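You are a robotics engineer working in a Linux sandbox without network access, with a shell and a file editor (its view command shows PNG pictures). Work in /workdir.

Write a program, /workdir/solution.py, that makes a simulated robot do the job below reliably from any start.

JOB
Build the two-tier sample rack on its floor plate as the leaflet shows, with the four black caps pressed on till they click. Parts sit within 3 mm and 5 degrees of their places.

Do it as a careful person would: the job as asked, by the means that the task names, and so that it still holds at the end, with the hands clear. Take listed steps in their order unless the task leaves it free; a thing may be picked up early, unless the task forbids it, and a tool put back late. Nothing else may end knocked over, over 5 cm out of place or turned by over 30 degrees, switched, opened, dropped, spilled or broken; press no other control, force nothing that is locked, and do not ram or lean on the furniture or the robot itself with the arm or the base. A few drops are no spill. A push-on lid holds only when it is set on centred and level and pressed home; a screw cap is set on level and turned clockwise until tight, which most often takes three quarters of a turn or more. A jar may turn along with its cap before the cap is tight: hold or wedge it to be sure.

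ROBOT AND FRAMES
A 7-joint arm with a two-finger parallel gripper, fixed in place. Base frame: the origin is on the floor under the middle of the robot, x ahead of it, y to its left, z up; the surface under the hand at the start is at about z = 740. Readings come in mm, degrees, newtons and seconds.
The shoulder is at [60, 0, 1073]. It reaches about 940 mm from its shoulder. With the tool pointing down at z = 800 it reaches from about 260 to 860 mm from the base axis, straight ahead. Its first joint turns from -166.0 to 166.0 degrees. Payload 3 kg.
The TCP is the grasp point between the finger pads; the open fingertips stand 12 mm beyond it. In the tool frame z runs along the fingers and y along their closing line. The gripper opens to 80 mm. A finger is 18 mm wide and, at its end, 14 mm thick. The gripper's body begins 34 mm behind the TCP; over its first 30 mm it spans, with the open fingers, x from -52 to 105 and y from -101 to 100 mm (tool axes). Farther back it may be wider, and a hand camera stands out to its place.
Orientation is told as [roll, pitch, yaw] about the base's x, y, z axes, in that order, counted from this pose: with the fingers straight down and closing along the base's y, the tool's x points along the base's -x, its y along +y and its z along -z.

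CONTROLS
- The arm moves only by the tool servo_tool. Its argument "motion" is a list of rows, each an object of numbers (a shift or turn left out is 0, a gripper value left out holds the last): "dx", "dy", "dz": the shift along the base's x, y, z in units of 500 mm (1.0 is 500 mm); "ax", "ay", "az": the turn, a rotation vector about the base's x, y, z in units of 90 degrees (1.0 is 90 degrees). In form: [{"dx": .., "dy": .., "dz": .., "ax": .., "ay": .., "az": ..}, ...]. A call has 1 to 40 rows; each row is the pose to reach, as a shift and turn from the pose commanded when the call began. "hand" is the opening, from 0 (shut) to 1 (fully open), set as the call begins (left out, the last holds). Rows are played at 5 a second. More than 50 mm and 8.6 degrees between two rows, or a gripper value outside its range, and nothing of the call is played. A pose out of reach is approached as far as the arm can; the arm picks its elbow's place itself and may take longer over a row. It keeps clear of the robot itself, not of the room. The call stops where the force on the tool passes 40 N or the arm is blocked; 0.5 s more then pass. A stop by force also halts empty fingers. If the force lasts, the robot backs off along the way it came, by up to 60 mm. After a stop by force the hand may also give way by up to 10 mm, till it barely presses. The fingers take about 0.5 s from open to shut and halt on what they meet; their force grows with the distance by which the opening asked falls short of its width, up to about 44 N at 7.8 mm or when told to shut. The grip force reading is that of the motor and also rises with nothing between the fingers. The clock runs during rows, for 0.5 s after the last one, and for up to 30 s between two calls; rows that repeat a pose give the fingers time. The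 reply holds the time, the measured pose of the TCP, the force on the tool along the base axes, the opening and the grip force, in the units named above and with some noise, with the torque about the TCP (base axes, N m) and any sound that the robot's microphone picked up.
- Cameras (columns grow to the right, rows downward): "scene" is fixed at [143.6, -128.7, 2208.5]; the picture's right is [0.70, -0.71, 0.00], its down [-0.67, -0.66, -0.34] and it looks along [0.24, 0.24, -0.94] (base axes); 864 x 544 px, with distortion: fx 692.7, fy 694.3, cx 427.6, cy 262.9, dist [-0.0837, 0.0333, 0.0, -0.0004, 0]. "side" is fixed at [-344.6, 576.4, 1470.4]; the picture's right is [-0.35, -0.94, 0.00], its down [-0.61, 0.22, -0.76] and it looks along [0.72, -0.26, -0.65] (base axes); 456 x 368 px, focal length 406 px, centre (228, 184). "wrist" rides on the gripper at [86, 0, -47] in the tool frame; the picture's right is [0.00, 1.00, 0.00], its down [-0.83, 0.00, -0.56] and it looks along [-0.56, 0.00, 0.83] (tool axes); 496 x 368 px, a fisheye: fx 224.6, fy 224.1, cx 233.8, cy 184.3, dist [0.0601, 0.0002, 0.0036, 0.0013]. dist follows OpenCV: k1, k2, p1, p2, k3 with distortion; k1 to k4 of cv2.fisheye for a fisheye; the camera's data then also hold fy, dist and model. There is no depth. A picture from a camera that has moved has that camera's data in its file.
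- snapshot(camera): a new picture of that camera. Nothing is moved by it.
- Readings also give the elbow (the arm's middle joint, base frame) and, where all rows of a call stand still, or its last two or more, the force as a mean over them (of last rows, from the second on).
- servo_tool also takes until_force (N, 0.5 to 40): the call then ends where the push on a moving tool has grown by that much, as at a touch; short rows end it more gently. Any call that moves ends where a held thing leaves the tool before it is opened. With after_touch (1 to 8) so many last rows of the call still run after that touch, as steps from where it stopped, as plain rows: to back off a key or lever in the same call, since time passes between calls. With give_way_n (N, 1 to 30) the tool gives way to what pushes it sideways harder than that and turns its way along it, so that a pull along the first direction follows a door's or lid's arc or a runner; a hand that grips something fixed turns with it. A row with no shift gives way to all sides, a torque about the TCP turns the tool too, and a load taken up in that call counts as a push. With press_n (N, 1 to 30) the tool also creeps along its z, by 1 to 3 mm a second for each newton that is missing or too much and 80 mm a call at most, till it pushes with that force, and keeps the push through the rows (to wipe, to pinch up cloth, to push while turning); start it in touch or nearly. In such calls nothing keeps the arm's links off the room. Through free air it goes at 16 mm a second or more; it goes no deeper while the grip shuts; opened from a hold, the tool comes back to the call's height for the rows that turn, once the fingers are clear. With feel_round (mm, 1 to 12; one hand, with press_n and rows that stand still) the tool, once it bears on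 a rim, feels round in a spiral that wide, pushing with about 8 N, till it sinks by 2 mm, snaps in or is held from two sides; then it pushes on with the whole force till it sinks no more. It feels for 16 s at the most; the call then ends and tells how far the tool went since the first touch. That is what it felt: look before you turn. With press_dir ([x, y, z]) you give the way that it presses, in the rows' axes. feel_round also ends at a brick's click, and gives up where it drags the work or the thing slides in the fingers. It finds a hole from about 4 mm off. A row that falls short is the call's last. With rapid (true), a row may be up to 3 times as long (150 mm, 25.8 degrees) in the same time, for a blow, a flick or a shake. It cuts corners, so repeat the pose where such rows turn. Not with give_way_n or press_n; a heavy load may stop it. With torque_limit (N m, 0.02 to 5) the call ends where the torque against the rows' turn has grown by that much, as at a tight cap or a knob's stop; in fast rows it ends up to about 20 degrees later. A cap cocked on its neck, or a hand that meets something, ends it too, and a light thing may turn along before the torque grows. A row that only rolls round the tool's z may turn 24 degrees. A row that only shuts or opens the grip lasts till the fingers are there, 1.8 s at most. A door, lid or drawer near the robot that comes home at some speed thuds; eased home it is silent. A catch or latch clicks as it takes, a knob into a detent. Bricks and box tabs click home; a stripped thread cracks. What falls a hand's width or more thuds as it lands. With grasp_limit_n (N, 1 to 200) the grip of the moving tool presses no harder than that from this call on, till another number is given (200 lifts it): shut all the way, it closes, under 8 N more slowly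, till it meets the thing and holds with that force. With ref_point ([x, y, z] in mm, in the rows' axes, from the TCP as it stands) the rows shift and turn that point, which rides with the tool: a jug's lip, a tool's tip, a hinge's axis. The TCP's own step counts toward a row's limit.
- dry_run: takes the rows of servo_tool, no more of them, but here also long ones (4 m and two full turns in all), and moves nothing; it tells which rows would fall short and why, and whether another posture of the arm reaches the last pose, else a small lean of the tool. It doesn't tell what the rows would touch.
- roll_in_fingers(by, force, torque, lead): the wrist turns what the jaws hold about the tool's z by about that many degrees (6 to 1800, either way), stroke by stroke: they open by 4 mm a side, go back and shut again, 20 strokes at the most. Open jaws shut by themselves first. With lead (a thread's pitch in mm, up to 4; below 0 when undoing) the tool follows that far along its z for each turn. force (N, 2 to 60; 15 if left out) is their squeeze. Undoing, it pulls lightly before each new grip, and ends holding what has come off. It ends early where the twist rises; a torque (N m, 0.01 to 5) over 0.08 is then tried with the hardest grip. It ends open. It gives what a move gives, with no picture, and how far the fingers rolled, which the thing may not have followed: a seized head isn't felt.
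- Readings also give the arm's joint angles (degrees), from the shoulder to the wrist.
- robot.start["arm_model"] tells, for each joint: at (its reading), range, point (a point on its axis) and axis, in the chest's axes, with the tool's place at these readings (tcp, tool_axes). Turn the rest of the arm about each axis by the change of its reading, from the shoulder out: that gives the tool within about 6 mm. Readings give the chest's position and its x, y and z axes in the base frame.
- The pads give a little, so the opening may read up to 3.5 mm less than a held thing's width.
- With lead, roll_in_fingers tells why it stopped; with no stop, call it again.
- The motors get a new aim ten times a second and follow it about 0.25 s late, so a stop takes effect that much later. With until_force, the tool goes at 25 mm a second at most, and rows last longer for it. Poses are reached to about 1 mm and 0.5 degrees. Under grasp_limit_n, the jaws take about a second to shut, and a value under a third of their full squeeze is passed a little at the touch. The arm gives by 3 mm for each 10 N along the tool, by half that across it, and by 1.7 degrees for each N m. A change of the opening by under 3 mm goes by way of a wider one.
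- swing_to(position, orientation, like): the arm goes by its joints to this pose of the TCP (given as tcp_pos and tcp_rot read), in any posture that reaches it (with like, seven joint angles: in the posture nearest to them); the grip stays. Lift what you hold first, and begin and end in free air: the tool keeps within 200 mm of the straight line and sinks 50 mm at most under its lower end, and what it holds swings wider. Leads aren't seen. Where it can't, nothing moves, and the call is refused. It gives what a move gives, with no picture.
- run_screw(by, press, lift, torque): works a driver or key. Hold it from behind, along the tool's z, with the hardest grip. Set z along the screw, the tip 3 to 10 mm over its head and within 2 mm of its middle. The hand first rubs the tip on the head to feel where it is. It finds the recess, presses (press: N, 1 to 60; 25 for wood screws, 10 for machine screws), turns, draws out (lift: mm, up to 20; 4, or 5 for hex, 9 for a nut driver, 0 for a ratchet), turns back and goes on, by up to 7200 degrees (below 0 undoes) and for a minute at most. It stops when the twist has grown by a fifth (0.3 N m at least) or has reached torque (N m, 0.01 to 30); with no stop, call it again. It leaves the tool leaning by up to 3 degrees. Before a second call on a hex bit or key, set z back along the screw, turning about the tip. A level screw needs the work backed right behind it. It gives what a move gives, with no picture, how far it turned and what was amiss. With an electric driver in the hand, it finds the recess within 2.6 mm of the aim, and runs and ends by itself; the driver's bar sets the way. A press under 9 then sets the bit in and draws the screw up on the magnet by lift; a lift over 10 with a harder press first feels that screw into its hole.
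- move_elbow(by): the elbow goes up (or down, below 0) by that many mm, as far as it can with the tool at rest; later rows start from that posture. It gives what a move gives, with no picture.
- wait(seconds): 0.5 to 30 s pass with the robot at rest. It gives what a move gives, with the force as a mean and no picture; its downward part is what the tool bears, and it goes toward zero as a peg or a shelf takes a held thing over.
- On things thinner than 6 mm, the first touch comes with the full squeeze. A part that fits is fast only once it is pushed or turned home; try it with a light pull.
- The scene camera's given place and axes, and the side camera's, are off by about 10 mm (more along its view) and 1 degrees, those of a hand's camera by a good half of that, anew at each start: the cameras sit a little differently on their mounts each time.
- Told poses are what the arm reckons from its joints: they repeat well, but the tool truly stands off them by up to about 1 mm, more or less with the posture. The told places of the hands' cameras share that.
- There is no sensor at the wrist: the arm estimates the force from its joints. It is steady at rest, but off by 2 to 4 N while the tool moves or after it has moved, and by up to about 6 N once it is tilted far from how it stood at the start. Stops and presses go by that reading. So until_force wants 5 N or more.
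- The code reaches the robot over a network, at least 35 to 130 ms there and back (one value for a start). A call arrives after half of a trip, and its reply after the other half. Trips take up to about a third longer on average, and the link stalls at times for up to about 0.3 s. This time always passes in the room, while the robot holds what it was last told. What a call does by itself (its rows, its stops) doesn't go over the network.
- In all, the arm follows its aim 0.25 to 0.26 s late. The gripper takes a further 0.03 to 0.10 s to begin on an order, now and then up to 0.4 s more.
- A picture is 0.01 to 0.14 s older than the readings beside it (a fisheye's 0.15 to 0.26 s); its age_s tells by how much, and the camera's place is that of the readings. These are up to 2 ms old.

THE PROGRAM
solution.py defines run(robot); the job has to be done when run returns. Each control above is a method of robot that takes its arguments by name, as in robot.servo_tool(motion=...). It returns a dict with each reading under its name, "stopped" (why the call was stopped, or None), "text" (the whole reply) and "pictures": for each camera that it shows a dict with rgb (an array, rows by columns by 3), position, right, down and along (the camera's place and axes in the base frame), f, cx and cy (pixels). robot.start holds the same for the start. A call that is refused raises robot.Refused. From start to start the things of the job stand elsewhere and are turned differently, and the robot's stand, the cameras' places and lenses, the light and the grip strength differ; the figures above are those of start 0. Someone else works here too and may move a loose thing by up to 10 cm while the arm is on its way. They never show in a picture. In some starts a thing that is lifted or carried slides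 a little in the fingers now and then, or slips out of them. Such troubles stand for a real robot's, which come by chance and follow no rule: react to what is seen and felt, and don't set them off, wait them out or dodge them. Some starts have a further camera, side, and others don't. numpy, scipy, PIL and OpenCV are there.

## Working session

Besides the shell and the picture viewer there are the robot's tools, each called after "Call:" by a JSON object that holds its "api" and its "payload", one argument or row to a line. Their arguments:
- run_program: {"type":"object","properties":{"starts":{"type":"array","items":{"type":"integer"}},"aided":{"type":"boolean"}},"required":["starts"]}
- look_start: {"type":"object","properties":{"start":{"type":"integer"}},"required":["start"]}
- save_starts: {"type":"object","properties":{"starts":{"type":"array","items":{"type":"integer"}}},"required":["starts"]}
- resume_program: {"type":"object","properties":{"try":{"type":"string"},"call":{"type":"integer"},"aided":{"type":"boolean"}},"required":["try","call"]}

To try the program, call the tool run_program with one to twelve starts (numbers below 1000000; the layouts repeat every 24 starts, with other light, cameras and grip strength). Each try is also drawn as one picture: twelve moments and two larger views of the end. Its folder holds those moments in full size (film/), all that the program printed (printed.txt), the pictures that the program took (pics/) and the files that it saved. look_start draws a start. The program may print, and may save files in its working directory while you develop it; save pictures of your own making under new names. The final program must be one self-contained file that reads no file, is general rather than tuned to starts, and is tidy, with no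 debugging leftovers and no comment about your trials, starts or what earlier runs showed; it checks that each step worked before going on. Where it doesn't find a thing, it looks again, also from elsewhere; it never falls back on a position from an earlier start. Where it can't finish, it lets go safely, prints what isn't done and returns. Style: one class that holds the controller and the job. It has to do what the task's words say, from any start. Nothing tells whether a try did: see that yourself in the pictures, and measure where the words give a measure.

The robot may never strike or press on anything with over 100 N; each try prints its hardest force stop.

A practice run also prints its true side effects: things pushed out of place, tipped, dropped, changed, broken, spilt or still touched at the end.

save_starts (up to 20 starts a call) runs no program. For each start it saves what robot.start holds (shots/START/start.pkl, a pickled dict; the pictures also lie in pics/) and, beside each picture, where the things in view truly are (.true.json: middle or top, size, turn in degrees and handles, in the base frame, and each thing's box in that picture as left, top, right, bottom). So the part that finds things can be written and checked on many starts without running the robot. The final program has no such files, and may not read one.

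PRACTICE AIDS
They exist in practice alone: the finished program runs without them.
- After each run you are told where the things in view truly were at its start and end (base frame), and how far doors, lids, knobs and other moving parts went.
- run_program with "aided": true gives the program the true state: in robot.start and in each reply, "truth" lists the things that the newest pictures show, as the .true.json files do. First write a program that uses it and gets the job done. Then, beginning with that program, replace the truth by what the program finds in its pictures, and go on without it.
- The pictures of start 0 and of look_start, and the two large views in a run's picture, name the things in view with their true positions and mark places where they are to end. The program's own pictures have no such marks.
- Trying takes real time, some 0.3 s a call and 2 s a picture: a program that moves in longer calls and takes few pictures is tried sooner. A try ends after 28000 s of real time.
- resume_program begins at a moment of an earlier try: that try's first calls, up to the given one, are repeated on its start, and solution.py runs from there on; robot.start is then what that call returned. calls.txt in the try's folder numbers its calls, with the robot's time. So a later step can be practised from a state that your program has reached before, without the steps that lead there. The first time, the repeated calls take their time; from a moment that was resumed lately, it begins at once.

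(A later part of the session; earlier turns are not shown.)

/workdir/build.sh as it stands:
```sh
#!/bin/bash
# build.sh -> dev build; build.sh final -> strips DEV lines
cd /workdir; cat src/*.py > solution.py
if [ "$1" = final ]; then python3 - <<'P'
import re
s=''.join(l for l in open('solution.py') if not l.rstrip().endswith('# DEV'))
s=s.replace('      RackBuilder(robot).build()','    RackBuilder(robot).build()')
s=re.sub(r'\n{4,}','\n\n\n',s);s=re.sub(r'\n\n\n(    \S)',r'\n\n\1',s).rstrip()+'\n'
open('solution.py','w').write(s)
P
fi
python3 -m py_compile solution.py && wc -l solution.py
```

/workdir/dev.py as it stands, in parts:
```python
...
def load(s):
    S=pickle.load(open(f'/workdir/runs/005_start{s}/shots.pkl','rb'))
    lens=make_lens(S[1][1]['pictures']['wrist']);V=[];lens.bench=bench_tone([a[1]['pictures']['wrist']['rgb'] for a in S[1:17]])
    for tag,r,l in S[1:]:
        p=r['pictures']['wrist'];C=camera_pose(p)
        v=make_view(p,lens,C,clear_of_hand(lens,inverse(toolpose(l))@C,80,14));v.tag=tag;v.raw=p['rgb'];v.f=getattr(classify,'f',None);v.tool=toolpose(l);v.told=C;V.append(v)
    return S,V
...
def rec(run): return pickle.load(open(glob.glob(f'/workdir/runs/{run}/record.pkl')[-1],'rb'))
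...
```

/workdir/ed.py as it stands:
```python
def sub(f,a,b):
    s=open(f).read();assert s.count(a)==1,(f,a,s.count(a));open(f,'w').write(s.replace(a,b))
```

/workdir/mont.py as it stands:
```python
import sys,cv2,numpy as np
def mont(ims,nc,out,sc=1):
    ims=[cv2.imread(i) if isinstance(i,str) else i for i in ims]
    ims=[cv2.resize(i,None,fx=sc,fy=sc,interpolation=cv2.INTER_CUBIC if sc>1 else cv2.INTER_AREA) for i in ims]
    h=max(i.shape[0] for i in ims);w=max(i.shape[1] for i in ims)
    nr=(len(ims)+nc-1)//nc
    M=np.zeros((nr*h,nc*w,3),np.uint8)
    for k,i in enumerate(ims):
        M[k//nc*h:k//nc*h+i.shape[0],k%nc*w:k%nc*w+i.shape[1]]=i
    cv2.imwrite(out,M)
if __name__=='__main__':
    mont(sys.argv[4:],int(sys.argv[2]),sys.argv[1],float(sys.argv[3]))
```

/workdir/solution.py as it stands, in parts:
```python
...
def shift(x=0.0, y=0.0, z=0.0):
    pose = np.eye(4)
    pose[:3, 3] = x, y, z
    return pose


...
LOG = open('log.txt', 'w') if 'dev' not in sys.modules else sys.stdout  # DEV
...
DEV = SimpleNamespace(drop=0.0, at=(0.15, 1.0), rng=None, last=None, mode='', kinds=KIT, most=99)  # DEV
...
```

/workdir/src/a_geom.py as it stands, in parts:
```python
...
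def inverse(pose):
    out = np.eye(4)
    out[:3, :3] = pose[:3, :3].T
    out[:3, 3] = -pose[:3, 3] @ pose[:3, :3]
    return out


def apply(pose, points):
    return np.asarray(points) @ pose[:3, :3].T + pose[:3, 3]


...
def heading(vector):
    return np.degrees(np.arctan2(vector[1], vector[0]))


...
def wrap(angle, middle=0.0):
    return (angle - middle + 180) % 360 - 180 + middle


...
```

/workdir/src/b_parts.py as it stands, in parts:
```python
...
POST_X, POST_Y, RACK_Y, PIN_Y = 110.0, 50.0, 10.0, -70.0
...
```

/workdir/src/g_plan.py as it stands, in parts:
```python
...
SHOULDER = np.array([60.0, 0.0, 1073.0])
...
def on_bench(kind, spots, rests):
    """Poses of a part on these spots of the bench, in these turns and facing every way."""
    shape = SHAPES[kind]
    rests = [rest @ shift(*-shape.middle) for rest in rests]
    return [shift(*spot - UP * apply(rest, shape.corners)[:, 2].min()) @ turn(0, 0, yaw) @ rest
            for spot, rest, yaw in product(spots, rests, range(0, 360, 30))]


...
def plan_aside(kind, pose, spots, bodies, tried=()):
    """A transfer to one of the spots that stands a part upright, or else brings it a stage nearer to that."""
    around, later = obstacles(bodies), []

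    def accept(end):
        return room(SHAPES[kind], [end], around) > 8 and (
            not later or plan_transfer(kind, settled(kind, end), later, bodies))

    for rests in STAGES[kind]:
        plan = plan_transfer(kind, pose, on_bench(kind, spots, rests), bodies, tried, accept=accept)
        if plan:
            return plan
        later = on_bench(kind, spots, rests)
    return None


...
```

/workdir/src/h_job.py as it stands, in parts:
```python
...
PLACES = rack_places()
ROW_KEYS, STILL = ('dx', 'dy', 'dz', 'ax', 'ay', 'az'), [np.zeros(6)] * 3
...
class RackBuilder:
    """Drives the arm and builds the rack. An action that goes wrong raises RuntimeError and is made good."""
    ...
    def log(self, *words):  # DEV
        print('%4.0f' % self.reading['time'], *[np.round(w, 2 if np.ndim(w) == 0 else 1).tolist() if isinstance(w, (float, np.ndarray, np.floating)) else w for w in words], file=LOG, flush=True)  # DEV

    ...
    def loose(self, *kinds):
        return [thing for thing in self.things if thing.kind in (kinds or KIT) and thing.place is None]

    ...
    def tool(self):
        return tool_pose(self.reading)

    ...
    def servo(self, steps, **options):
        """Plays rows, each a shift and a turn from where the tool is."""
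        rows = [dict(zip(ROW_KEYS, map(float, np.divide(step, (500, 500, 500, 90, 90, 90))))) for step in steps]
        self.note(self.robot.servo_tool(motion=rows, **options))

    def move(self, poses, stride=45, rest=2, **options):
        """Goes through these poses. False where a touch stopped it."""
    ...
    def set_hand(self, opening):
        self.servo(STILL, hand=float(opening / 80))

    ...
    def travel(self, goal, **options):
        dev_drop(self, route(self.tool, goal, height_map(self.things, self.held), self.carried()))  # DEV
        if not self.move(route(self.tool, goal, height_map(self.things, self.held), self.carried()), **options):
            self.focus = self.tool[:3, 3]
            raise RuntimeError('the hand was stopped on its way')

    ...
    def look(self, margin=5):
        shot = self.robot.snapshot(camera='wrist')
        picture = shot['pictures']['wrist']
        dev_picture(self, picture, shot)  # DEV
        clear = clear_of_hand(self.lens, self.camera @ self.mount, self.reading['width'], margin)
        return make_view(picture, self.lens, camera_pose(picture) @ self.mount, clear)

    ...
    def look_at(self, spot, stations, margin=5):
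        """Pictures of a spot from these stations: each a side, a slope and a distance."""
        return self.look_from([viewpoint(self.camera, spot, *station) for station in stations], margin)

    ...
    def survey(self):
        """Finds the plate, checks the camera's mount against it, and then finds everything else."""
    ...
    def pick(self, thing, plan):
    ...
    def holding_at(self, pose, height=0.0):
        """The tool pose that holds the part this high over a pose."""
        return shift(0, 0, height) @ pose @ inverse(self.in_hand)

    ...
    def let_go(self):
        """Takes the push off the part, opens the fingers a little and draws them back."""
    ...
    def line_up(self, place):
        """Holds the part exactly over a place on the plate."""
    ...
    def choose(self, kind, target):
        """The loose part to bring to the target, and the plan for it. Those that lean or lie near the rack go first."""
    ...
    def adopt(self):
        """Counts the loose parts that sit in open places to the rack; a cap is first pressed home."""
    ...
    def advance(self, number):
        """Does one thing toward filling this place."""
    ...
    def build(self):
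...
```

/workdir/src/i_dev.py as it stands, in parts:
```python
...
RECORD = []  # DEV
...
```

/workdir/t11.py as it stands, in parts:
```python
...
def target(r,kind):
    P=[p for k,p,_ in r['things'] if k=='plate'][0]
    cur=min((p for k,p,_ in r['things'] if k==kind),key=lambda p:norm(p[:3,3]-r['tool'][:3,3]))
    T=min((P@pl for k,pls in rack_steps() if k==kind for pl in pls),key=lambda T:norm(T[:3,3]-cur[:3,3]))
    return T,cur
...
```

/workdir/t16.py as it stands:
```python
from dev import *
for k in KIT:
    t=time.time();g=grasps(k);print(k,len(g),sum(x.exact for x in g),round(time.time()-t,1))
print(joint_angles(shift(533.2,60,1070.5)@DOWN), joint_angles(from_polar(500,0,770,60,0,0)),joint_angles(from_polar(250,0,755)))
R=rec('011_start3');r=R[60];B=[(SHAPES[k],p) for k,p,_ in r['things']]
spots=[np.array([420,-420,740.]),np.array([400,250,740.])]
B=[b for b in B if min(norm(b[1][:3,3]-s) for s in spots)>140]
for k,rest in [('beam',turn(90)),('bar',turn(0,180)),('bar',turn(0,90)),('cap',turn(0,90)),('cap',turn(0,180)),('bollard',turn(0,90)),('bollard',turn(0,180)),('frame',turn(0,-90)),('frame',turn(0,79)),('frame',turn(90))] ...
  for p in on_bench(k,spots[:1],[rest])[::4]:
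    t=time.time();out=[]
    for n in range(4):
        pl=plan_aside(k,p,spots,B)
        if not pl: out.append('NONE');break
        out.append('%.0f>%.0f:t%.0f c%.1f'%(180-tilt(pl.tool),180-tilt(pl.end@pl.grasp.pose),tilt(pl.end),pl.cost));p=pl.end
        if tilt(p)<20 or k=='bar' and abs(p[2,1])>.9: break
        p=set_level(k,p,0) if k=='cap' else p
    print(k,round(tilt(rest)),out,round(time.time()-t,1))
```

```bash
    RECORD.append(dict(picture={**picture, 'rgb': cv2.imencode('.png', picture['rgb'])[1]}, mount=self.mount, tool=self.tool, width=self.reading['width'], time=self.reading['time'], bench=self.bench, clutter=self.clutter, tone=self.lens.bench, held=[t is self.held for t in self.things], things=[(t.kind, t.pose, t.place) for t in self.things], truth=shot.get('truth')))  # DEV
    print('#%d' % (len(RECORD) - 1), end=' ', file=LOG)  # DEV
def dev_drop(self, way):  # DEV
    DEV.rng = DEV.rng or np.random.default_rng(int(abs(self.mount[0, 3]) * 1e4) + int(self.robot.start['pictures']['wrist']['rgb'].sum()))  # DEV
    if not self.held or self.held.kind not in DEV.kinds or DEV.last == len(self.built()) or DEV.most <= 0 or norm(way[-1][:2, 3] - self.plate.pose[:2, 3]) > 150: return  # DEV
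    DEV.last = len(self.built())  # DEV
    if DEV.rng.random() > DEV.drop: return  # DEV
    DEV.most -= 1  # DEV
    way = spaced(self.tool, way, 10); k = int(DEV.rng.uniform(*DEV.at) * len(way))  # DEV
    self.move(way[:max(k, 1)], rest=0); self.log('INJECTED DROP', self.held.kind, apply(inverse(self.plate.pose), self.tool[:3, 3]))  # DEV
    self.move(way[k:k + 10] or [self.tool], rest=0, hand=float(self.grip_width + 8) / 80); self.set_hand(0)  # DEV
def dev_save(): pickle.dump(RECORD, open('record.pkl', 'wb'))  # DEV
EOF
python3 - <<'P'
from ed import sub
a='src/a_geom.py'
sub(a,"import heapq\nfrom functools import lru_cache\nfrom itertools import islice, product","from collections import Counter\nfrom contextlib import suppress\nfrom functools import lru_cache\nfrom itertools import product, takewhile")
sub(a,"def heading(vector):","""def is_near(one, other, length, angle):
    return norm(one[:3, 3] - other[:3, 3]) < length and norm(turn_between(one, other)) < angle


def heading(vector):""")
b='src/b_parts.py'
sub(b,"@lru_cache(maxsize=None)\ndef hand_shape","""def middle_of(thing):
    return apply(thing.pose, SHAPES[thing.kind].middle)


def gap_between(thing, other):
    return distance(SHAPES[thing.kind], apply(inverse(thing.pose) @ other.pose, SHAPES[other.kind].points)).min()


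@lru_cache(maxsize=None)
def hand_shape""")
e='src/e_fit.py';s=open(e).read()
s=s[:s.index('def fit_mount')]+'''def fit_mount(views, plate):
    """Fits the camera's error on its mount along with the plate's pose, corrects the views, and gives both."""
    slack = np.array([8, 8, 8, 1, 1, 1, 30, 30, 0.05, 0.01, 0.01, 5])
    drift, mount = np.zeros(12), np.eye(4)
    for reach in (14, 10, 6, 4, 3, 2, 2, 2):
        lines = [match_edges(view, SHAPES['plate'], plate, [], reach) for view in views]
        rows = np.block([[-edge_rows(line, view.pose[:3, 3], view.pose[:3, :3]), edge_rows(line, plate[:3, 3], np.eye(3))]
                         for view, line in zip(views, lines)])
        step = solve_edges(rows, lines, reach, drift, slack)
        change = shift(*step[:3]) @ turn(*step[3:6])
        drift, mount, plate = drift + step, mount @ change, nudge(plate, step[6:], plate[:3, 3])
        for view in views:
            view.pose = view.pose @ change
    return mount, plate


'''
open(e,'w').write(s)
f='src/f_find.py'
sub(f,"    cells = np.argwhere(np.broadcast_to((inside_by(bench, ground) > 8)[..., None], size))","    within = (inside_by(bench, ground) > 8) & (norm((ground - SHOULDER)[..., :2]) < 990)\n    cells = np.argwhere(np.broadcast_to(within[..., None], size))")
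g='src/g_plan.py'
sub(g,"'frame': [[turn()], [turn(0, -90), turn(0, 79)]],","'frame': [[turn()], [turn(0, -90), turn(0, 79)], [turn(90), turn(-90)]],")
sub(g,"""        return room(SHAPES[kind], [end], around) > 8 and (not later or plan_transfer(kind, end, later, bodies))""","""        return room(SHAPES[kind], [end], around) > 8 and (
            not later or plan_transfer(kind, settled(kind, end), later, bodies))""")
sub(g,"def pose_costs(tools","""def settled(kind, pose):
    \"\"\"The pose in which a part that is set down on the bench like this comes to rest.\"\"\"
    return set_level(kind, pose, 0) if kind == 'cap' else pose


def pose_costs(tools""")
sub(g,"""# ---------------------------------------------------------------- routes
""",'''def plan_drag(kind, pose, bodies, tried):
    """The tool pose that sets the shut fingers' tips on a flat part, and the pull that brings it within easy reach."""
    shape, around = SHAPES[kind], obstacles(bodies)
    top = np.r_[apply(pose, shape.middle)[:2], apply(pose, shape.corners[:12])[:, 2].max()]
    radius, bearing = norm(top[:2] - SHOULDER[:2]), heading(top - SHOULDER)
    pull, tools = np.clip(radius, 290, 770) - radius, []
    if abs(pull) > 5 and top[2] < BENCH_Z + 32:
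        for lean, yaw in product((20, 28, 36, 44), (180, 150, 0) if pull < 0 else (0, 30, -30, 180)):
            tool = from_polar(radius, bearing, top[2], 0, lean * np.sign(pull), yaw)
            tips = apply(tool, box((-9, 9), (-14, 14), [12]))
            tools.append(shift(*top - tips[tips[:, 2] < tips[:, 2].min() + 1].mean(0)) @ tool)
        costs = pose_costs(np.array(tools), tried)[0]
        tools = [tools[n] for n in np.argsort(costs) if costs[n] < np.inf and hand_room(tools[n], 0, around) > 3]
    return next(iter(tools), None), unit(top[:2] - SHOULDER[:2]) * pull


# ---------------------------------------------------------------- routes
''')
P
sed -i 's/for k,pls in rack_steps():/for k,pls in [(k,[p]) for k,p in PLACES]:/' ev.py
./build.sh && python3 t16.py
```

```text
1740 solution.py
frame 2101 153 8.8
beam 1632 298 2.5
bar 2973 244 2.7
bollard 1172 244 0.9
cap 480 100 0.2
[  7.23 -12.04   0.   131.74  -0.    60.3    7.23] [-17.01  38.75   0.   118.81  62.83  68.56 -66.92] [  0.    14.71   0.   177.08   0.   -11.79  -0.  ]
beam 90 ['45>45:t90 c10.6', '60>30:t0 c3.3'] 0.4
beam 90 ['45>45:t90 c10.6', '45>45:t0 c7.0'] 0.2
beam 90 ['45>45:t90 c10.5', '60>30:t0 c3.3'] 0.2
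bar 180 ['45>45:t90 c9.5'] 0.2
bar 180 ['45>45:t90 c9.5'] 0.2
bar 180 ['45>45:t90 c9.5'] 0.1
bar 90 ['30>60:t90 c9.0'] 0.2
bar 90 ['30>60:t90 c8.9'] 0.2
bar 90 ['45>45:t90 c9.3'] 0.1
cap 90 ['45>30:t15 c3.9'] 0.0
cap 90 ['0>0:t90 c4.8', '30>45:t15 c5.3'] 0.2
cap 90 ['30>45:t15 c3.8'] 0.0
cap 180 ['30>45:t105 c8.1', '30>45:t15 c3.8'] 0.2
cap 180 ['30>45:t105 c8.1', '30>45:t15 c3.8'] 0.2
cap 180 ['30>45:t105 c8.1', '30>45:t15 c3.8'] 0.2
bollard 90 ['0>0:t90 c4.8', '30>60:t0 c5.1'] 0.6
bollard 90 ['0>0:t90 c4.8', '30>60:t0 c5.6'] 0.6
bollard 90 ['30>60:t0 c4.1'] 0.1
bollard 180 ['60>30:t90 c8.9', '30>60:t0 c6.8'] 0.4
bollard 180 ['60>30:t90 c8.9', '30>60:t0 c6.8'] 0.4
bollard 180 ['60>30:t90 c8.9', '30>60:t0 c6.8'] 0.4
frame 90 ['30>60:t0 c6.5'] 0.1
frame 90 ['30>60:t0 c5.2'] 0.1
frame 90 ['0>0:t90 c6.0', '30>60:t0 c5.9'] 0.8
frame 79 ['34>45:t0 c4.5'] 0.1
frame 79 ['4>4:t79 c5.5', '19>60:t0 c4.5'] 0.4
frame 79 ['19>60:t0 c4.1'] 0.1
frame 90 ['60>30:t0 c3.3'] 0.1
frame 90 ['60>30:t0 c3.8'] 0.3
frame 90 ['NONE'] 1.9
```

```bash
cd /workdir && python3 - <<'P'
from ed import sub
sub('src/g_plan.py',"        later = on_bench(kind, spots, rests)\n","        later += on_bench(kind, spots, rests)\n")
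sub('build.sh',"python3 -m py_compile","""if [ "$1" = dev ]; then printf '%s\\n' "$2" >> solution.py; fi
python3 -m py_compile""")
P
cat > xcap.py <<'EOF'
PLACES[:] = PLACES[2:4] + [(k, shift(0,0,-100) @ p) for k, p in PLACES[-4:]]
_note = RackBuilder.note
def note(self, r):
    if self.held and self.held.kind == 'cap' and r['stopped']: print(repr(r['text'][-420:]), [k for k in r], file=LOG)
    _note(self, r)
RackBuilder.note = note
EOF
./build.sh dev "$(cat xcap.py)"; python3 t16.py | tail -3
```

```text
1746 solution.py
frame 90 ['60>30:t0 c3.3'] 0.1
frame 90 ['60>30:t0 c3.8'] 0.2
frame 90 ['0>0:t90 c5.7', '30>60:t0 c6.1'] 0.5
```

Call:
{"api": "run_program", "payload": {
  "starts": [3,2],
  "aided": true
}}

```text
start 3: the program ran to its end; ended at 310 s after 157 calls; force stops 0; side effects: none; picture: runs/013_start3/film.png
truly, at the start (base frame, mm): rack floor plate middle [601.0, -109.0, 756.0], turned -94.0 degrees; end frame middle [368.0, 183.0, 800.0], turned -80.0 degrees; end frame middle [614.0, 164.0, 815.0], turned -95.0 degrees; rack beam middle [412.0, 13.0, 751.0], turned 67.0 degrees; rack beam middle [332.0, -382.0, 751.0], turned 101.0 degrees; deck bar middle [457.0, -480.0, 748.0], turned 174.0 degrees; deck bar middle [607.0, -431.0, 748.0], turned -63.0 degrees; deck bar middle [662.0, -333.0, 748.0], turned -108.0 degrees; end frame middle [642.0, 237.0, 815.0], turned -127.0 degrees; end frame middle [580.0, 386.0, 800.0], turned 129.0 degrees; rack beam middle [306.0, 19.0, 751.0], turned -101.0 degrees; rack beam middle [445.0, -240.0, 751.0], turned -103.0 degrees; deck bar middle [464.0, -384.0, 748.0], turned -83.0 degrees; deck bar middle [359.0, -531.0, 748.0], turned -114.0 degrees; deck bar middle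 [589.0, -551.0, 748.0], turned -88.0 degrees; guard bollard middle [440.0, 293.0, 763.0], turned -134.0 degrees
truly, at the end (base frame, mm): rack floor plate middle [601.0, -109.0, 756.0], turned -94.0 degrees; end frame middle [368.0, 183.0, 800.0], turned -80.0 degrees; end frame middle [618.0, -7.0, 811.0], turned -94.0 degrees; rack beam middle [412.0, 13.0, 751.0], turned 67.0 degrees; rack beam middle [332.0, -382.0, 751.0], turned 101.0 degrees; deck bar middle [457.0, -480.0, 748.0], turned 174.0 degrees; deck bar middle [607.0, -431.0, 748.0], turned -63.0 degrees; deck bar middle [662.0, -333.0, 748.0], turned -108.0 degrees; end frame middle [603.0, -213.0, 811.0], turned 86.0 degrees; end frame middle [580.0, 386.0, 800.0], turned 129.0 degrees; rack beam middle [306.0, 19.0, 751.0], turned -101.0 degrees; rack beam middle [445.0, -240.0, 751.0], turned -103.0 degrees; deck bar middle [464.0, -384.0, 748.0], turned -83.0 degrees; deck bar middle [359.0, -531.0, 748.0], turned -114.0 degrees; deck bar middle [589.0, -551.0, 748.0], turned -88.0 degrees; guard bollard middle [440.0, 293.0, 763.0], turned -134.0 degrees
The rack is built.

start 2: the program ran to its end; ended at 384 s after 185 calls; force stops 0; side effects: none; picture: runs/013_start2/film.png
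truly, at the start (base frame, mm): rack floor plate middle [417.0, 384.0, 756.0], turned -50.0 degrees; end frame middle [318.0, 702.0, 800.0], turned 51.0 degrees; end frame middle [493.0, 538.0, 800.0], turned -142.0 degrees; rack beam middle [245.0, 370.0, 751.0], turned -38.0 degrees; rack beam middle [423.0, 207.0, 751.0], turned -44.0 degrees; deck bar middle [683.0, 313.0, 748.0], turned 66.0 degrees; deck bar middle [571.0, 194.0, 748.0], turned 94.0 degrees; deck bar middle [635.0, 89.0, 748.0], turned 68.0 degrees; end frame middle [134.0, 715.0, 800.0], turned 139.0 degrees; end frame middle [245.0, 632.0, 815.0], turned -78.0 degrees; rack beam middle [174.0, 339.0, 751.0], turned -39.0 degrees; rack beam middle [369.0, 164.0, 751.0], turned -24.0 degrees; deck bar middle [821.0, 119.0, 748.0], turned -83.0 degrees; deck bar middle [571.0, -1.0, 748.0], turned 155.0 degrees; deck bar middle [766.0, 183.0, 748.0], turned 141.0 degrees; guard bollard middle [246.0, 767.0, 763.0], turned 62.0 degrees
truly, at the end (base frame, mm): rack floor plate middle [417.0, 384.0, 756.0], turned -50.0 degrees; end frame middle [318.0, 702.0, 800.0], turned 51.0 degrees; end frame middle [358.0, 471.0, 811.0], turned -50.0 degrees; rack beam middle [245.0, 370.0, 751.0], turned -38.0 degrees; rack beam middle [423.0, 207.0, 751.0], turned -44.0 degrees; deck bar middle [683.0, 313.0, 748.0], turned 66.0 degrees; deck bar middle [571.0, 194.0, 748.0], turned 94.0 degrees; deck bar middle [635.0, 89.0, 748.0], turned 68.0 degrees; end frame middle [134.0, 715.0, 800.0], turned 139.0 degrees; end frame middle [491.0, 312.0, 811.0], turned 130.0 degrees; rack beam middle [174.0, 339.0, 751.0], turned -39.0 degrees; rack beam middle [369.0, 164.0, 751.0], turned -24.0 degrees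; deck bar middle [821.0, 119.0, 748.0], turned -83.0 degrees; deck bar middle [571.0, -1.0, 748.0], turned 155.0 degrees; deck bar middle [766.0, 183.0, 748.0], turned 141.0 degrees; guard bollard middle [246.0, 767.0, 763.0], turned 62.0 degrees
The rack is built.
```

```bash
cd /workdir && grep -v "rack by\|width\|entry" runs/013_start3/log.txt | cut -c1-130 | grep -v "^'"; grep "^'" runs/013_start3/log.txt | cut -c200-900 | head -3; grep -E "snap|cap pressed|seat|swung|TROUB|missing|found" runs/013_start2/log.txt | cut -c1-130
```

```text
   5 swung 34.64 to 1.41 [44.2, -19.5, 0.7, 142.5, 0.3, 67.2, -0.1] in 1.3
#0 #1   11 swung 50.1 to -0.81 [-10.7, -19.7, -0.3, 142.7, 0.1, 66.9, 0.0] in 1.5
#2 #3   16 swung 53.1 to -3.67 [-65.1, -19.5, -1.9, 142.3, -0.5, 67.5, 0.5] in 1.5
#4 #5 #6 #7   29 swung 37.61 to -1.36 [7.0, 15.4, 0.7, 100.7, -10.8, 68.0, -62.9] in 1.7
#8 #9 #10 #11 #12 #13   49 swung 30.72 to 1.32 [-11.0, 30.9, -0.4, 98.1, -0.3, 77.1, 0.4] in 1.2
#14 #15   53 mount [4.1, 1.5, -5.3] [-0.1, -0.1, -0.3] plate [600.7, -108.4, 740.0] -94.38 q 0.88
  53 missing {}
  53 PICK frame tilt 0.0 [602.3, 16.4, 844.0, 0.0, -0.0, -21.2] grasp [0.0, 24.0, 89.0] open 30 cost 0.37
#16   86 refit frame None [613.8, 171.3, 755.0] by 0.56 q 0.73
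#17   96 in hand by [-0.0, 0.2, -0.9] [0.0, 0.2, 0.1] q 0.49
 103 seat [-0.3, -0.0, 0.8] [-1.2, 0.3, -1.0]
 108 PLACED frame [-0.4, 0.7, 0.0] [0.0, -0.0, 0.3] q 0.74
 108 PICK frame tilt 0.0 [633.6, 22.5, 844.0, 0.0, -0.0, 120.6] grasp [0.0, 0.0, 89.0] open 30 cost 0.15
 115 swung 59.54 to 0.13 [22.5, 24.4, -0.1, 107.4, 0.3, 48.5, -121.0] in 1.6
#19  115 refit frame None [644.9, 242.6, 755.0] by 0.6 q 0.73
#20  128 in hand by [0.0, 0.2, -0.4] [-0.0, 0.1, 0.1] q 0.57
 134 seat [0.4, -0.2, 0.3] [-0.6, 0.9, -3.2]
 139 PLACED frame [0.6, -0.3, 0.0] [-0.0, 0.0, 0.1] q 0.64
 139 PICK cap tilt 0.0 [496.5, 25.5, 761.0, 0.0, -0.0, -40.2] grasp [0.0, -0.0, 21.0] open 37 cost 0.53
#22  147 refit cap None [508.9, 212.8, 740.0] by 1.64 q 0.81
#23  156 in hand by [0.0, 0.3, -0.9] [-0.0, 0.0, 0.0] q 0.92
 163 seat [-0.0, 0.3, 0.9] [0.0, 0.9, 1.3]
 168 PLACED cap [-0.3, -0.3, -0.0] [-0.0, 0.0, 0.0] q 0.87
 175 cap pressed -0.71 [-9.4, -0.4, 24.5] clicked False
 176 PICK cap tilt 0.0 [378.6, 44.2, 764.0, -0.0, -0.0, -106.6] grasp [-0.0, 0.0, 24.0] open 37 cost 1.04
#25  183 refit cap None [332.2, 262.8, 740.0] by 1.98 q 0.84
#26  194 in hand by [0.0, 0.5, 1.1] [-0.0, -0.0, 0.1] q 0.81
 200 seat [0.9, 0.4, 0.7] [-0.1, 1.2, 1.0]
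 205 PLACED cap [0.5, 0.4, 0.0] [-0.0, -0.0, 0.0] q 0.6
 212 cap pressed -0.3 [-6.3, 1.3, 24.8] clicked False
 214 PICK cap tilt 0.0 [450.9, 44.2, 764.0, 0.0, -0.0, -107.7] grasp [0.0, -0.0, 24.0] open 37 cost 1.05
#28  221 refit cap None [384.4, 312.9, 740.0] by 1.86 q 0.84
#29  232 in hand by [0.0, 0.3, -1.4] [-0.0, 0.0, 0.0] q 0.87
 239 seat [-0.5, 0.0, 2.5] [-1.5, 0.9, 1.6]
 240   >> heard: snap [553.2, -214.4, 876.0] 27.6
 243 PLACED cap [-1.8, -0.3, 0.0] [-0.0, -0.0, -0.1] q 0.91
 250 cap pressed 0.89 [-9.4, 1.7, 24.5] clicked True
 252 PICK cap tilt 0.0 [520.1, 48.5, 761.0, 0.0, -0.0, 107.2] grasp [0.0, -0.0, 21.0] open 37 cost 0.51
#31  261 refit cap None [404.1, 388.7, 740.0] by 1.15 q 0.97
#32  273 in hand by [0.0, 0.4, -0.8] [-0.0, -0.0, 0.1] q 0.78
 280 seat [-0.3, -0.2, 2.0] [-1.1, 3.1, 2.2]
 285 PLACED cap [-1.2, -0.4, 0.0] [-0.0, 0.0, -0.3] q 0.55
 289   >> heard: snap [652.8, -223.4, 889.3] 0.0
 292 cap pressed 0.69 [-6.3, 2.7, 25.4] clicked True
#34  304 swung 73.82 to -1.74 [-10.4, -16.1, -0.8, 145.9, 0.3, 39.7, -0.3] in 2.0
 310 missing {}
   6 swung 44.17 to 5.42 [100.4, -19.5, 2.8, 142.4, 1.0, 67.2, -0.7] in 1.3
#0 #1   12 swung 46.32 to 2.57 [46.1, -19.7, 1.1, 142.4, 0.3, 67.3, -0.4] in 1.5
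#2 #3   18 swung 48.52 to -0.9 [-8.3, -19.4, -0.3, 142.2, -0.2, 67.3, 0.1] in 1.5
#4 #5 #6 #7   31 swung 40.8 to -3.05 [63.6, 15.4, 2.6, 100.9, -11.0, 67.6, -62.5] in 1.7
  55 missing {'bollard': 1}
#16 #17 #18 #19  101 swung 66.85 to -1.75 [72.2, 23.8, 1.0, 111.3, 2.6, 30.5, -188.8] in 1.7
 101 found bollard [246.4, 768.2, 740.0] 0.0 rack 301.26
 101 missing {}
 126 swung 40.07 to -1.55 [69.9, 11.1, 1.8, 132.3, -0.5, 36.6, 16.4] in 1.9
 144 swung 52.31 to -0.03 [-3.1, 35.2, 0.1, 108.7, -0.4, 35.9, -2.5] in 1.4
 159 swung 71.51 to -3.34 [49.8, 36.2, 1.6, 90.6, -1.3, 53.2, -75.7] in 1.6
 179 seat [-0.3, 0.3, 1.0] [-0.9, 0.3, -1.3]
 188 swung 35.76 to -5.52 [71.5, 29.3, 2.8, 99.9, -1.7, 50.7, -116.8] in 1.2
 208 seat [-1.2, -0.6, -0.8] [-0.7, -1.5, -3.9]
 242 seat [0.1, -0.2, 1.2] [-1.1, 0.6, -0.5]
 254 cap pressed -0.3 [-5.6, -7.5, 24.8] clicked False
 262 swung 31.07 to 5.05 [99.4, 16.5, -2.8, 136.5, 2.4, 26.9, -131.7] in 1.4
 279 seat [-0.6, 0.5, 1.1] [-0.7, -0.4, 0.6]
 292 cap pressed -0.2 [-3.3, -5.7, 25.0] clicked False
 300 swung 62.17 to -0.03 [94.9, 31.5, 0.0, 102.1, 0.3, 46.5, 35.3] in 1.6
"orce: 23.0\njoint angles: [56.0, 10.0, -20.4, 140.9, 6.8, 29.8, -10.7]\nelbow: [157.2, 92.0, 1371.1]\njoints allow a turn about t
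 321   >> heard: snap [456.9, 275.9, 872.4] 18.8
 321 seat [0.4, 0.3, 0.8] [-2.1, -0.5, -1.4]
 333 cap pressed -0.1 [-8.8, -6.5, 23.3] clicked True
 341 swung 72.34 to 0.43 [-2.9, 32.4, -0.1, 108.9, -0.3, 38.8, -3.2] in 1.6
 358 seat [1.1, 0.1, 1.0] [-0.6, 0.3, 1.3]
 371   >> heard: snap [534.3, 340.0, 888.4] 0.0
 371 cap pressed -0.1 [-4.0, -2.8, 25.3] clicked True
 384 missing {}
```

```bash
cd /workdir && ls; ls v shots | head -80; python3 - <<'P'
import json,glob
f=sorted(glob.glob('/workdir/shots/3/pics/*scene*.true.json'))
print(f)
for t in json.load(open(f[0])) if isinstance(json.load(open(f[0])),list) else json.load(open(f[0]))['things']:
    if 'frame' in t['name'] or 'leaf' in t['name'] or 'plate' in t['name']: print(t)
P
```

```text
__pycache__
build.sh
cal.pkl
col.pkl
crop.py
dev.py
dims.py
dims2.py
dims3.py
ed.py
ev.py
lf.py
lg.sh
mont.py
pics
pv.py
runs
sc20.pkl
shots
show.py
solution.py
src
src_v1
start0
t1.py
t10.py
t11.py
t12.py
t13.py
t14.py
t15.py
t16.py
t2.py
t3.py
t4.py
t5.py
t5.sh
t6.py
t7.py
t8.py
t9.py
tr.py
v
x1.py
x2.py
x3.py
x4.py
x5.py
x6.py
xcap.py
xl.py
shots:
0
1
10
11
12
13
14
15
16
17
18
19
2
20
21
22
23
3
4
5
6
7
8
9

v:
1.txt
2.txt
a.png
leaf.png
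m0.png
m1.png
m2.png
m3.png
w28.pkl
w29.pkl
w30.pkl
w31.pkl
w32.pkl
w33.pkl
w35.pkl
w36.pkl
w39.pkl
w40.pkl
w43.pkl
w46.pkl
['/workdir/shots/3/pics/000_scene.true.json']
{'name': 'rack floor plate', 'centre': [601.0, -109.0, 756.0], 'size': [280.0, 170.0, 33.0], 'yaw': -94.0, 'tilt': 0, 'foot_top_z': [740.0, 773.0], 'box': [358, 141, 492, 250]}
{'name': 'end frame', 'centre': [368.0, 183.0, 800.0], 'size': [31.0, 119.0, 120.0], 'yaw': -80.0, 'tilt': 0, 'foot_top_z': [740.0, 860.0], 'box': [246, 190, 283, 254]}
{'name': 'end frame', 'centre': [614.0, 164.0, 815.0], 'size': [31.0, 119.0, 120.0], 'yaw': -95.0, 'tilt': 0, 'foot_top_z': [755.0, 875.0], 'box': [299, 118, 340, 165]}
{'name': 'end frame', 'centre': [642.0, 237.0, 815.0], 'size': [31.0, 119.0, 120.0], 'yaw': -127.0, 'tilt': 0, 'foot_top_z': [755.0, 875.0]}
{'name': 'end frame', 'centre': [580.0, 386.0, 800.0], 'size': [31.0, 119.0, 120.0], 'yaw': 129.0, 'tilt': 0, 'foot_top_z': [740.0, 860.0], 'box': [230, 121, 255, 149]}
```

View /workdir/v/leaf.png

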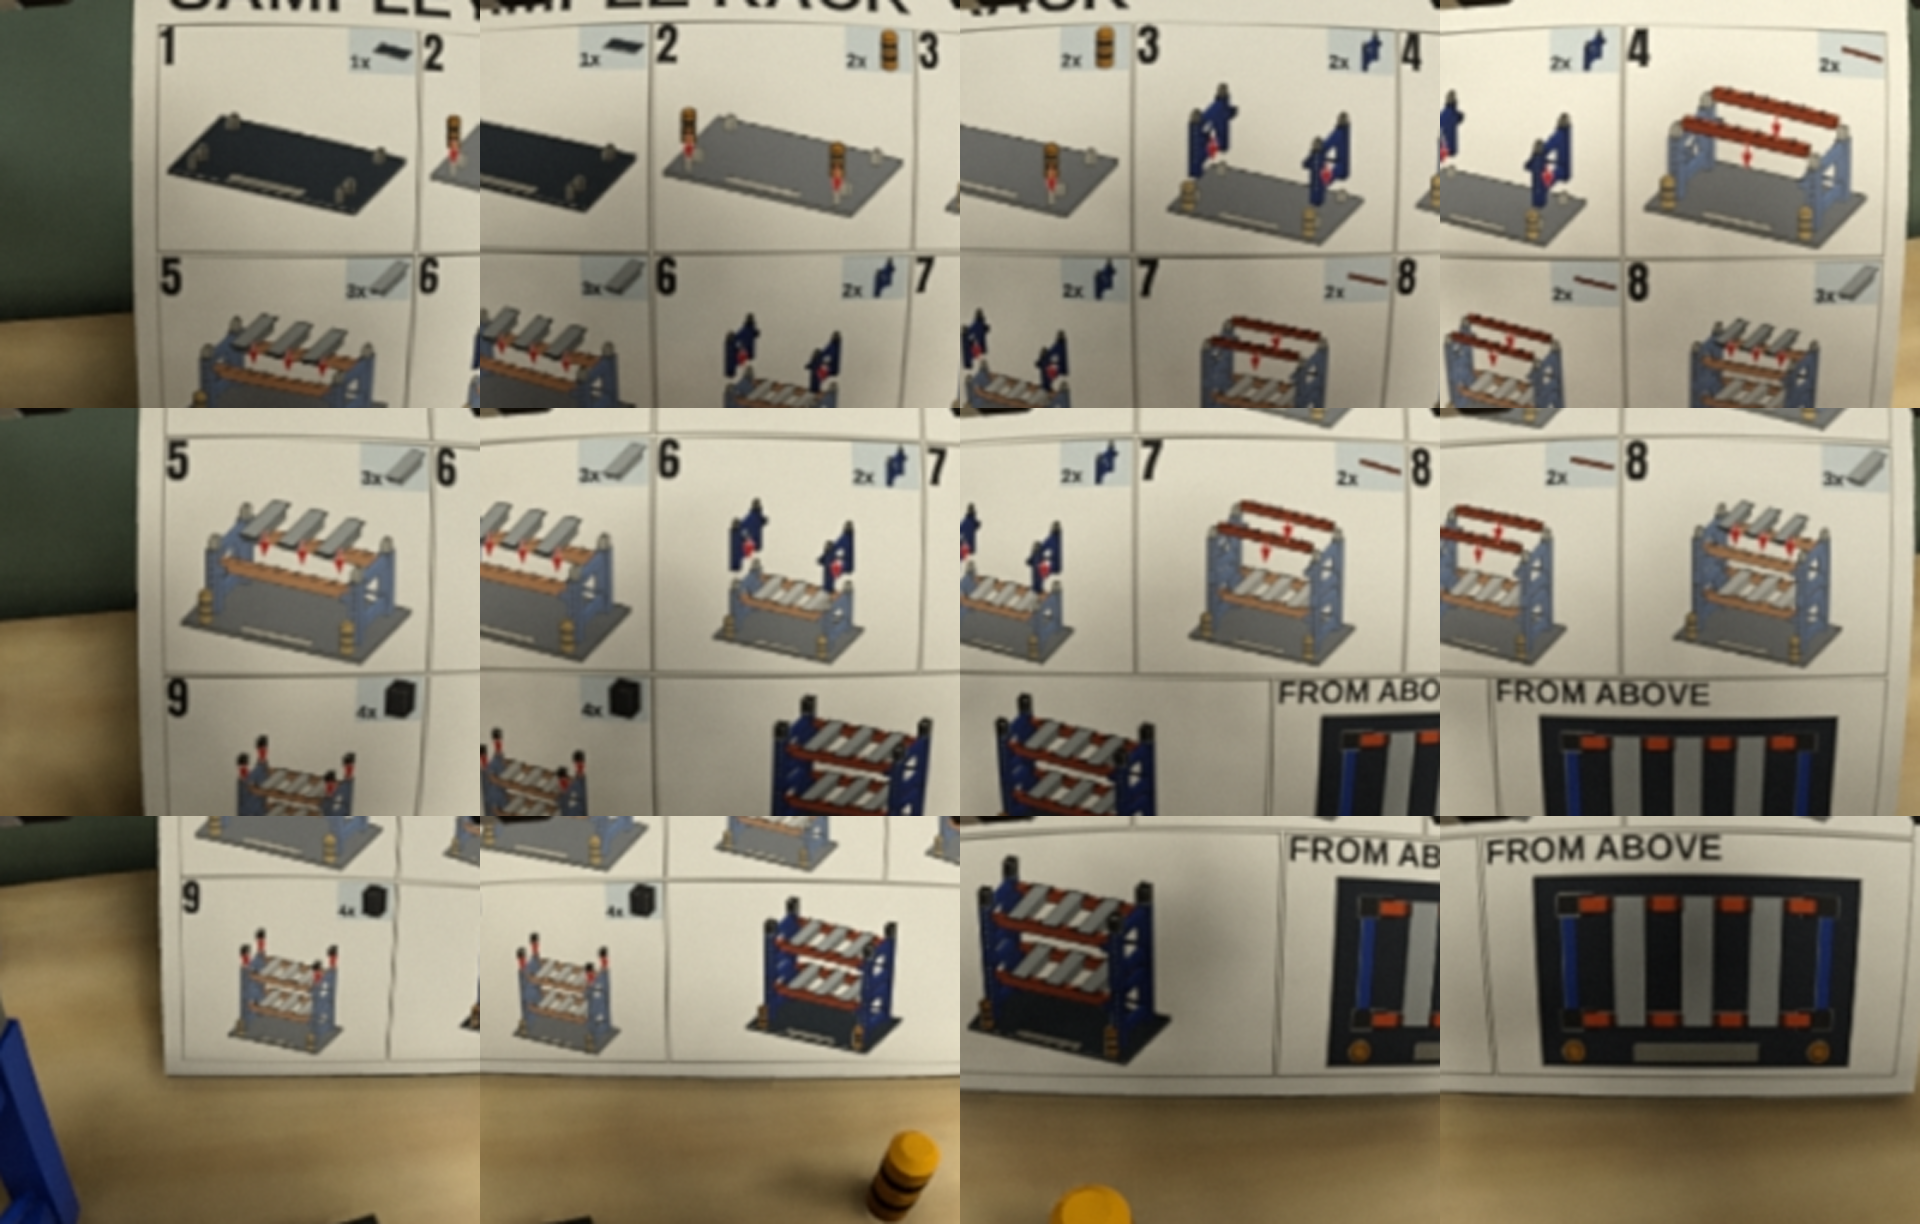

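```bash
cd /workdir && cat lf.py crop.py tr.py; grep -c snap runs/011*/log.txt; grep -B2 -A1 "heard: " runs/011_start[36]/log.txt | grep -v "cap " | cut -c1-150 | head -30; grep -A2 "joints allow" runs/013_start2/log.txt | cut -c1-800
```

```text
from xl import *
from mont import mont
S=pickle.load(open('runs/003_start0/shots.pkl','rb'))
print(S[0][1].keys())
ims=[]
for tag,r in S[:12]:
    im=r['pictures']['wrist']['rgb'][::-1,::-1,::-1]
    ims.append(im[100:270,160:360].copy())
mont(ims,4,'v/leaf.png',2.4)
# crop.py RUN kind idx... : zoomed crops round the believed thing of that kind nearest the tool
from dev import *
R=rec(sys.argv[1]);kind=sys.argv[2];ims=[]
for i in map(int,sys.argv[3:]):
    r=R[i];v=rview(r);c=[(norm(p[:3,3]-r['tool'][:3,3]),p) for k,p,_ in r['things'] if k==kind];p=min(c,key=lambda a:a[0])[1]
    px=project(v,apply(p,SHAPES[kind].corners));m=px.mean(0);h=max(24,np.ptp(px,axis=0).max()*.7);k=160/h
    M=np.array([[k,0,160-k*m[0]],[0,k,160-k*m[1]]]);im=cv2.warpAffine((255*(v.raw[:,:,::-1]/255.)**.6).astype(np.uint8),M,(320,320),flags=cv2.INTER_CUBIC)
    l=match_edges(v,SHAPES[kind],p,[b for b in v.B if b[1] is not p],2)
    for q,t,o in zip(l.pixels,l.trust,l.offset): cv2.circle(im,tuple(np.round((M@np.r_[q,1])*8).astype(int)),8,(0,255,0) if t>.5 and abs(o)<1.2 else (255,0,255),-1,cv2.LINE_AA,3)
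    cv2.putText(im,str(i),(4,14),0,.5,(255,255,255),1);ims.append(im)
mont(ims,4,'v/a.png',1)
import json,glob,pickle,numpy as np
def truth(s):
    T={}
    for f in glob.glob(f'shots/{s}/pics/*.true.json'):
        for t in json.load(open(f))['things']:
            T[(t['name'],tuple(t['centre']))]=t
    return [T[k] for k in sorted(T)]
runs/011_start1/log.txt:3
runs/011_start2/log.txt:0
runs/011_start3/log.txt:2
runs/011_start5/log.txt:0
runs/011_start6/log.txt:2
runs/011_start7/log.txt:0
runs/011_start3/log.txt- 685 width 25.6 off [-0.1, -0.1, -0.7] [-0.8, 0.8, -1.6]
runs/011_start3/log.txt-#100  685 in hand by [-1.7, 0.1, -0.0] [0.0, -0.1, -0.1] q 0.34
runs/011_start3/log.txt: 689   >> heard: thud [593.3, -264.0, 1000.8] 0.0
runs/011_start3/log.txt- 689   >> stopped in row 11: the held thing left the tool; the commanded pose is now the measured one [593.3, -264.0, 1000.8] 
--
runs/011_start3/log.txt- 880 rack by [-1.0, 1.2, 0.0] 0.01 q 0.64
runs/011_start3/log.txt- 883 entry off [-0.0, 0.1, 23.1]
runs/011_start3/log.txt: 887   >> heard: snap [554.5, -214.5, 971.9] 18.2
runs/011_start3/log.txt- 887 seat [-0.6, 0.4, 1.3] [-0.9, -0.1, 0.2]
--
runs/011_start3/log.txt-#130  945 rack by [-0.1, -0.1, 0.0] -0.03 q 0.66
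runs/011_start3/log.txt: 949   >> heard: snap [653.0, -222.3, 989.5] 0.0
--
runs/011_start6/log.txt- 742 rack by [0.0, 0.2, 0.0] -0.18 q 0.7
runs/011_start6/log.txt- 745 entry off [-0.2, 0.1, 22.6]
runs/011_start6/log.txt: 749   >> heard: snap [409.6, 357.0, 972.7] 18.3
runs/011_start6/log.txt- 749 seat [0.1, -0.3, 1.3] [-1.3, -1.4, -1.4]
--
runs/011_start6/log.txt- 794 entry off [-0.3, -0.1, 23.1]
runs/011_start6/log.txt- 798 seat [0.3, -0.4, 1.5] [-1.1, -1.8, 7.0]
runs/011_start6/log.txt: 801   >> heard: snap [484.1, 422.6, 973.5] 27.6
runs/011_start6/log.txt-#109  805 rack by [-0.3, 0.3, 0.0] -0.16 q 0.71
": 18.6\nfinger_force: 22.5\njoint angles: [-3.6, 42.9, 0.5, 106.0, -0.1, 31.4, -3.4]\nelbow: [335.1, -17.0, 1248.2]\njoints allow a turn about the tool's z of: [150.0, -240.0]\nchest position: [-0.1, 0.2, 1072.9]\nchest axes: [[1.0, 0.0, 0.0], [0.0, 1.0, 0.0], [0.0, 0.0, 1.0]]\nstopped in row 9: the force on the tool changed by as much as was asked; the commanded pose now lies on the row's line, as far along as the tool got" ['stopped', 'text', 'time', 'tcp_pos', 'tcp_rot', 'contact_force', 'torque', 'width', 'finger_force', 'joint angles', 'elbow', "joints allow a turn about the tool's z of", 'chest position', 'chest axes', 'stopped in row 9', 'truth', 'pictures']
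 149 set down at 1.26 [0.0, 0.2, 0.4] tilt 0.0 [631.6, -3.1, 755.0, 0.3, 0.2, 3.3]
 153 PICK frame tilt 0.0 [698.4, 51.1, 829.0, 0.0, -0.0, 76.7] grasp [0.0, 0.0, 89.0] open 30 cost 0.23
--
"18.8\nfinger_force: 23.3\njoint angles: [65.6, 13.3, -5.3, 135.1, 2.5, 31.6, -71.8]\nelbow: [130.1, 135.9, 1361.9]\njoints allow a turn about the tool's z of: [230.0, -180.0]\nchest position: [-0.1, 0.2, 1072.9]\nchest axes: [[1.0, 0.0, 0.0], [0.0, 1.0, 0.0], [0.0, 0.0, 1.0]]\nstopped in row 14: the force on the tool changed by as much as was asked; the commanded pose now lies on the row's line, as far along as the tool got" ['stopped', 'text', 'time', 'tcp_pos', 'tcp_rot', 'contact_force', 'torque', 'width', 'finger_force', 'joint angles', 'elbow', "joints allow a turn about the tool's z of", 'chest position', 'chest axes', 'stopped in row 14', 'truth', 'pictures']
 242 seat [0.1, -0.2, 1.2] [-1.1, 0.6, -0.5]
#32  246 rack by [-0.3, -0.8, -0.0] 0.15 q 0.86
--
".8\nfinger_force: 22.8\njoint angles: [80.6, 28.1, -24.5, 114.0, 17.0, 41.6, -84.6]\nelbow: [129.1, 207.1, 1315.9]\njoints allow a turn about the tool's z of: [230.0, -170.0]\nchest position: [-0.1, 0.2, 1072.9]\nchest axes: [[1.0, 0.0, 0.0], [0.0, 1.0, 0.0], [0.0, 0.0, 1.0]]\nstopped in row 15: the force on the tool changed by as much as was asked; the commanded pose now lies on the row's line, as far along as the tool got" ['stopped', 'text', 'time', 'tcp_pos', 'tcp_rot', 'contact_force', 'torque', 'width', 'finger_force', 'joint angles', 'elbow', "joints allow a turn about the tool's z of", 'chest position', 'chest axes', 'stopped in row 15', 'truth', 'pictures']
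 279 seat [-0.6, 0.5, 1.1] [-0.7, -0.4, 0.6]
#35  284 rack by [0.0, -0.3, 0.0] -0.11 q 0.8
--
"orce: 23.0\njoint angles: [56.0, 10.0, -20.4, 140.9, 6.8, 29.8, -10.7]\nelbow: [157.2, 92.0, 1371.1]\njoints allow a turn about the tool's z of: [160.0, -200.0]\nchest position: [-0.0, -0.1, 1073.0]\nchest axes: [[1.0, 0.0, 0.0], [0.0, 1.0, 0.0], [0.0, 0.0, 1.0]]\nheard: snap\nstopped in row 15: the force on the tool changed by as much as was asked; the commanded pose now lies on the row's line, as far along as the tool got" ['stopped', 'text', 'time', 'tcp_pos', 'tcp_rot', 'contact_force', 'torque', 'width', 'finger_force', 'joint angles', 'elbow', "joints allow a turn about the tool's z of", 'chest position', 'chest axes', 'heard', 'stopped in row 15', 'truth', 'pictures']
 321   >> heard: snap [456.9, 275.9, 872.4] 18.8
 321 seat [0.4, 0.3, 0.8] [-2.1, -0.5, -1.4]
--
" 18.5\nfinger_force: 23.2\njoint angles: [20.9, 23.1, 14.7, 119.9, -8.9, 38.0, 1.2]\nelbow: [237.1, 90.1, 1331.9]\njoints allow a turn about the tool's z of: [160.0, -240.0]\nchest position: [-0.0, -0.1, 1073.0]\nchest axes: [[1.0, 0.0, 0.0], [0.0, 1.0, 0.0], [0.0, 0.0, 1.0]]\nstopped in row 15: the force on the tool changed by as much as was asked; the commanded pose now lies on the row's line, as far along as the tool got" ['stopped', 'text', 'time', 'tcp_pos', 'tcp_rot', 'contact_force', 'torque', 'width', 'finger_force', 'joint angles', 'elbow', "joints allow a turn about the tool's z of", 'chest position', 'chest axes', 'stopped in row 15', 'truth', 'pictures']
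 358 seat [1.1, 0.1, 1.0] [-0.6, 0.3, 1.3]
#41  364 rack by [-1.4, -0.5, 0.0] 0.05 q 0.7
```

```bash
cd /workdir && python3 - <<'P'
from dev import *
for run in ('011_start1','011_start3','011_start6'):
    R=rec(run);r=R[-1];P=[p for k,p,_ in r['things'] if k=='plate'][0]
    for r in R[::-1]:
        F=[t for t in r['truth'] if t['name']=='end frame']
        if len(F)==4: print(run,[apply(inverse(P),t['centre']).round().tolist() for t in F]);break
P
cat > x7.py <<'EOF'
def work(self):
    self.survey()
    for f in self.loose('frame'):
        self.log('FRAME', f.pose[:3,3])
        b = heading(f.pose[:3,0]) - heading(f.pose[:3,3] - SHOULDER)
        self.look_at(apply(f.pose,(0,0,85)), [(wrap(b+s,45), 48, 190) for s in (0,180)])
    for n in (2,3):
        self.advance(n); self.adopt()
    for x in (-110,110):
        place = shift(x, RACK_Y-50, 111); target = self.plate.pose @ place
        thing, plan = self.choose('cap', target); place = inverse(self.plate.pose) @ plan.end
        self.pick(thing, plan)
        self.travel(self.holding_at(self.plate.pose @ place, 35)); self.line_up(place); target = self.plate.pose @ place
        self.move([self.holding_at(target, 7)], 3, until_force=8)
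        hold = self.holding_at(target, 0)
        self.let_go(); thing.pose = target; self.log('released')
        side = [(heading(self.plate.pose[:3,1]) - heading(target[:3,3]-SHOULDER)+180+s, 35, 170) for s in (0,)]
        self.look_at(target[:3,3], [(90,35,160),(-60,35,160)])
        top = shift(0,0,target[2,3]+37.5-hold[2,3]) @ hold
        self.travel(shift(0,0,20) @ top, hand=0.0)
        for z in (7,6,5,4.5,4,3.5,3,2.5,2,1.5,1,.5,0,-.5,-1,-1.5):
            if z == 7: self.move([shift(0,0,z) @ top], 5)
            else: self.servo([(0,0,z-last,0,0,0)]*4)
            last = z
            self.log('z', z, self.tool[2,3]-top[2,3], self.reading['contact_force'])
        self.servo(STILL*4, press_n=30, press_dir=[0,0,-1]); self.log('pressed', self.tool[2,3]-top[2,3], self.reading['contact_force'])
        self.servo([(0,0,-2,0,0,0)]*4); self.log('pressed', self.tool[2,3]-top[2,3], self.reading['contact_force'])
        self.move([shift(0,0,30) @ top], 8)
        self.look_at(target[:3,3], [(90,35,160),(-60,35,160)])
        self.travel(shift(0,0,40) @ hold, hand=0.4); self.move([hold], 5); self.set_hand(0)
        for k in range(5):
            self.servo([(0,0,2,0,0,0)]*4); self.log('pull', self.tool[2,3]-hold[2,3], self.reading['contact_force'], self.reading['width'])
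        self.look(); self.log([(t['centre'], t['tilt']) for t in RECORD[-1]['truth'] if t['name']=='end frame'])
        self.move([hold], 2, until_force=12); self.set_hand(30); self.move([shift(0,0,60) @ hold], 10)
    return True
RackBuilder.work = work
EOF
./build.sh dev "$(cat x7.py)"
```

```text
011_start1 [[-102.0, 9.0, 71.0], [105.0, 8.0, 71.0], [-101.0, 10.0, 171.0], [105.0, 10.0, 171.0]]
011_start3 [[-102.0, 11.0, 171.0], [-102.0, 10.0, 71.0], [105.0, 10.0, 71.0], [104.0, 10.0, 171.0]]
011_start6 [[-101.0, 9.0, 71.0], [105.0, 9.0, 171.0], [-102.0, 10.0, 171.0], [105.0, 9.0, 71.0]]
1776 solution.py
```

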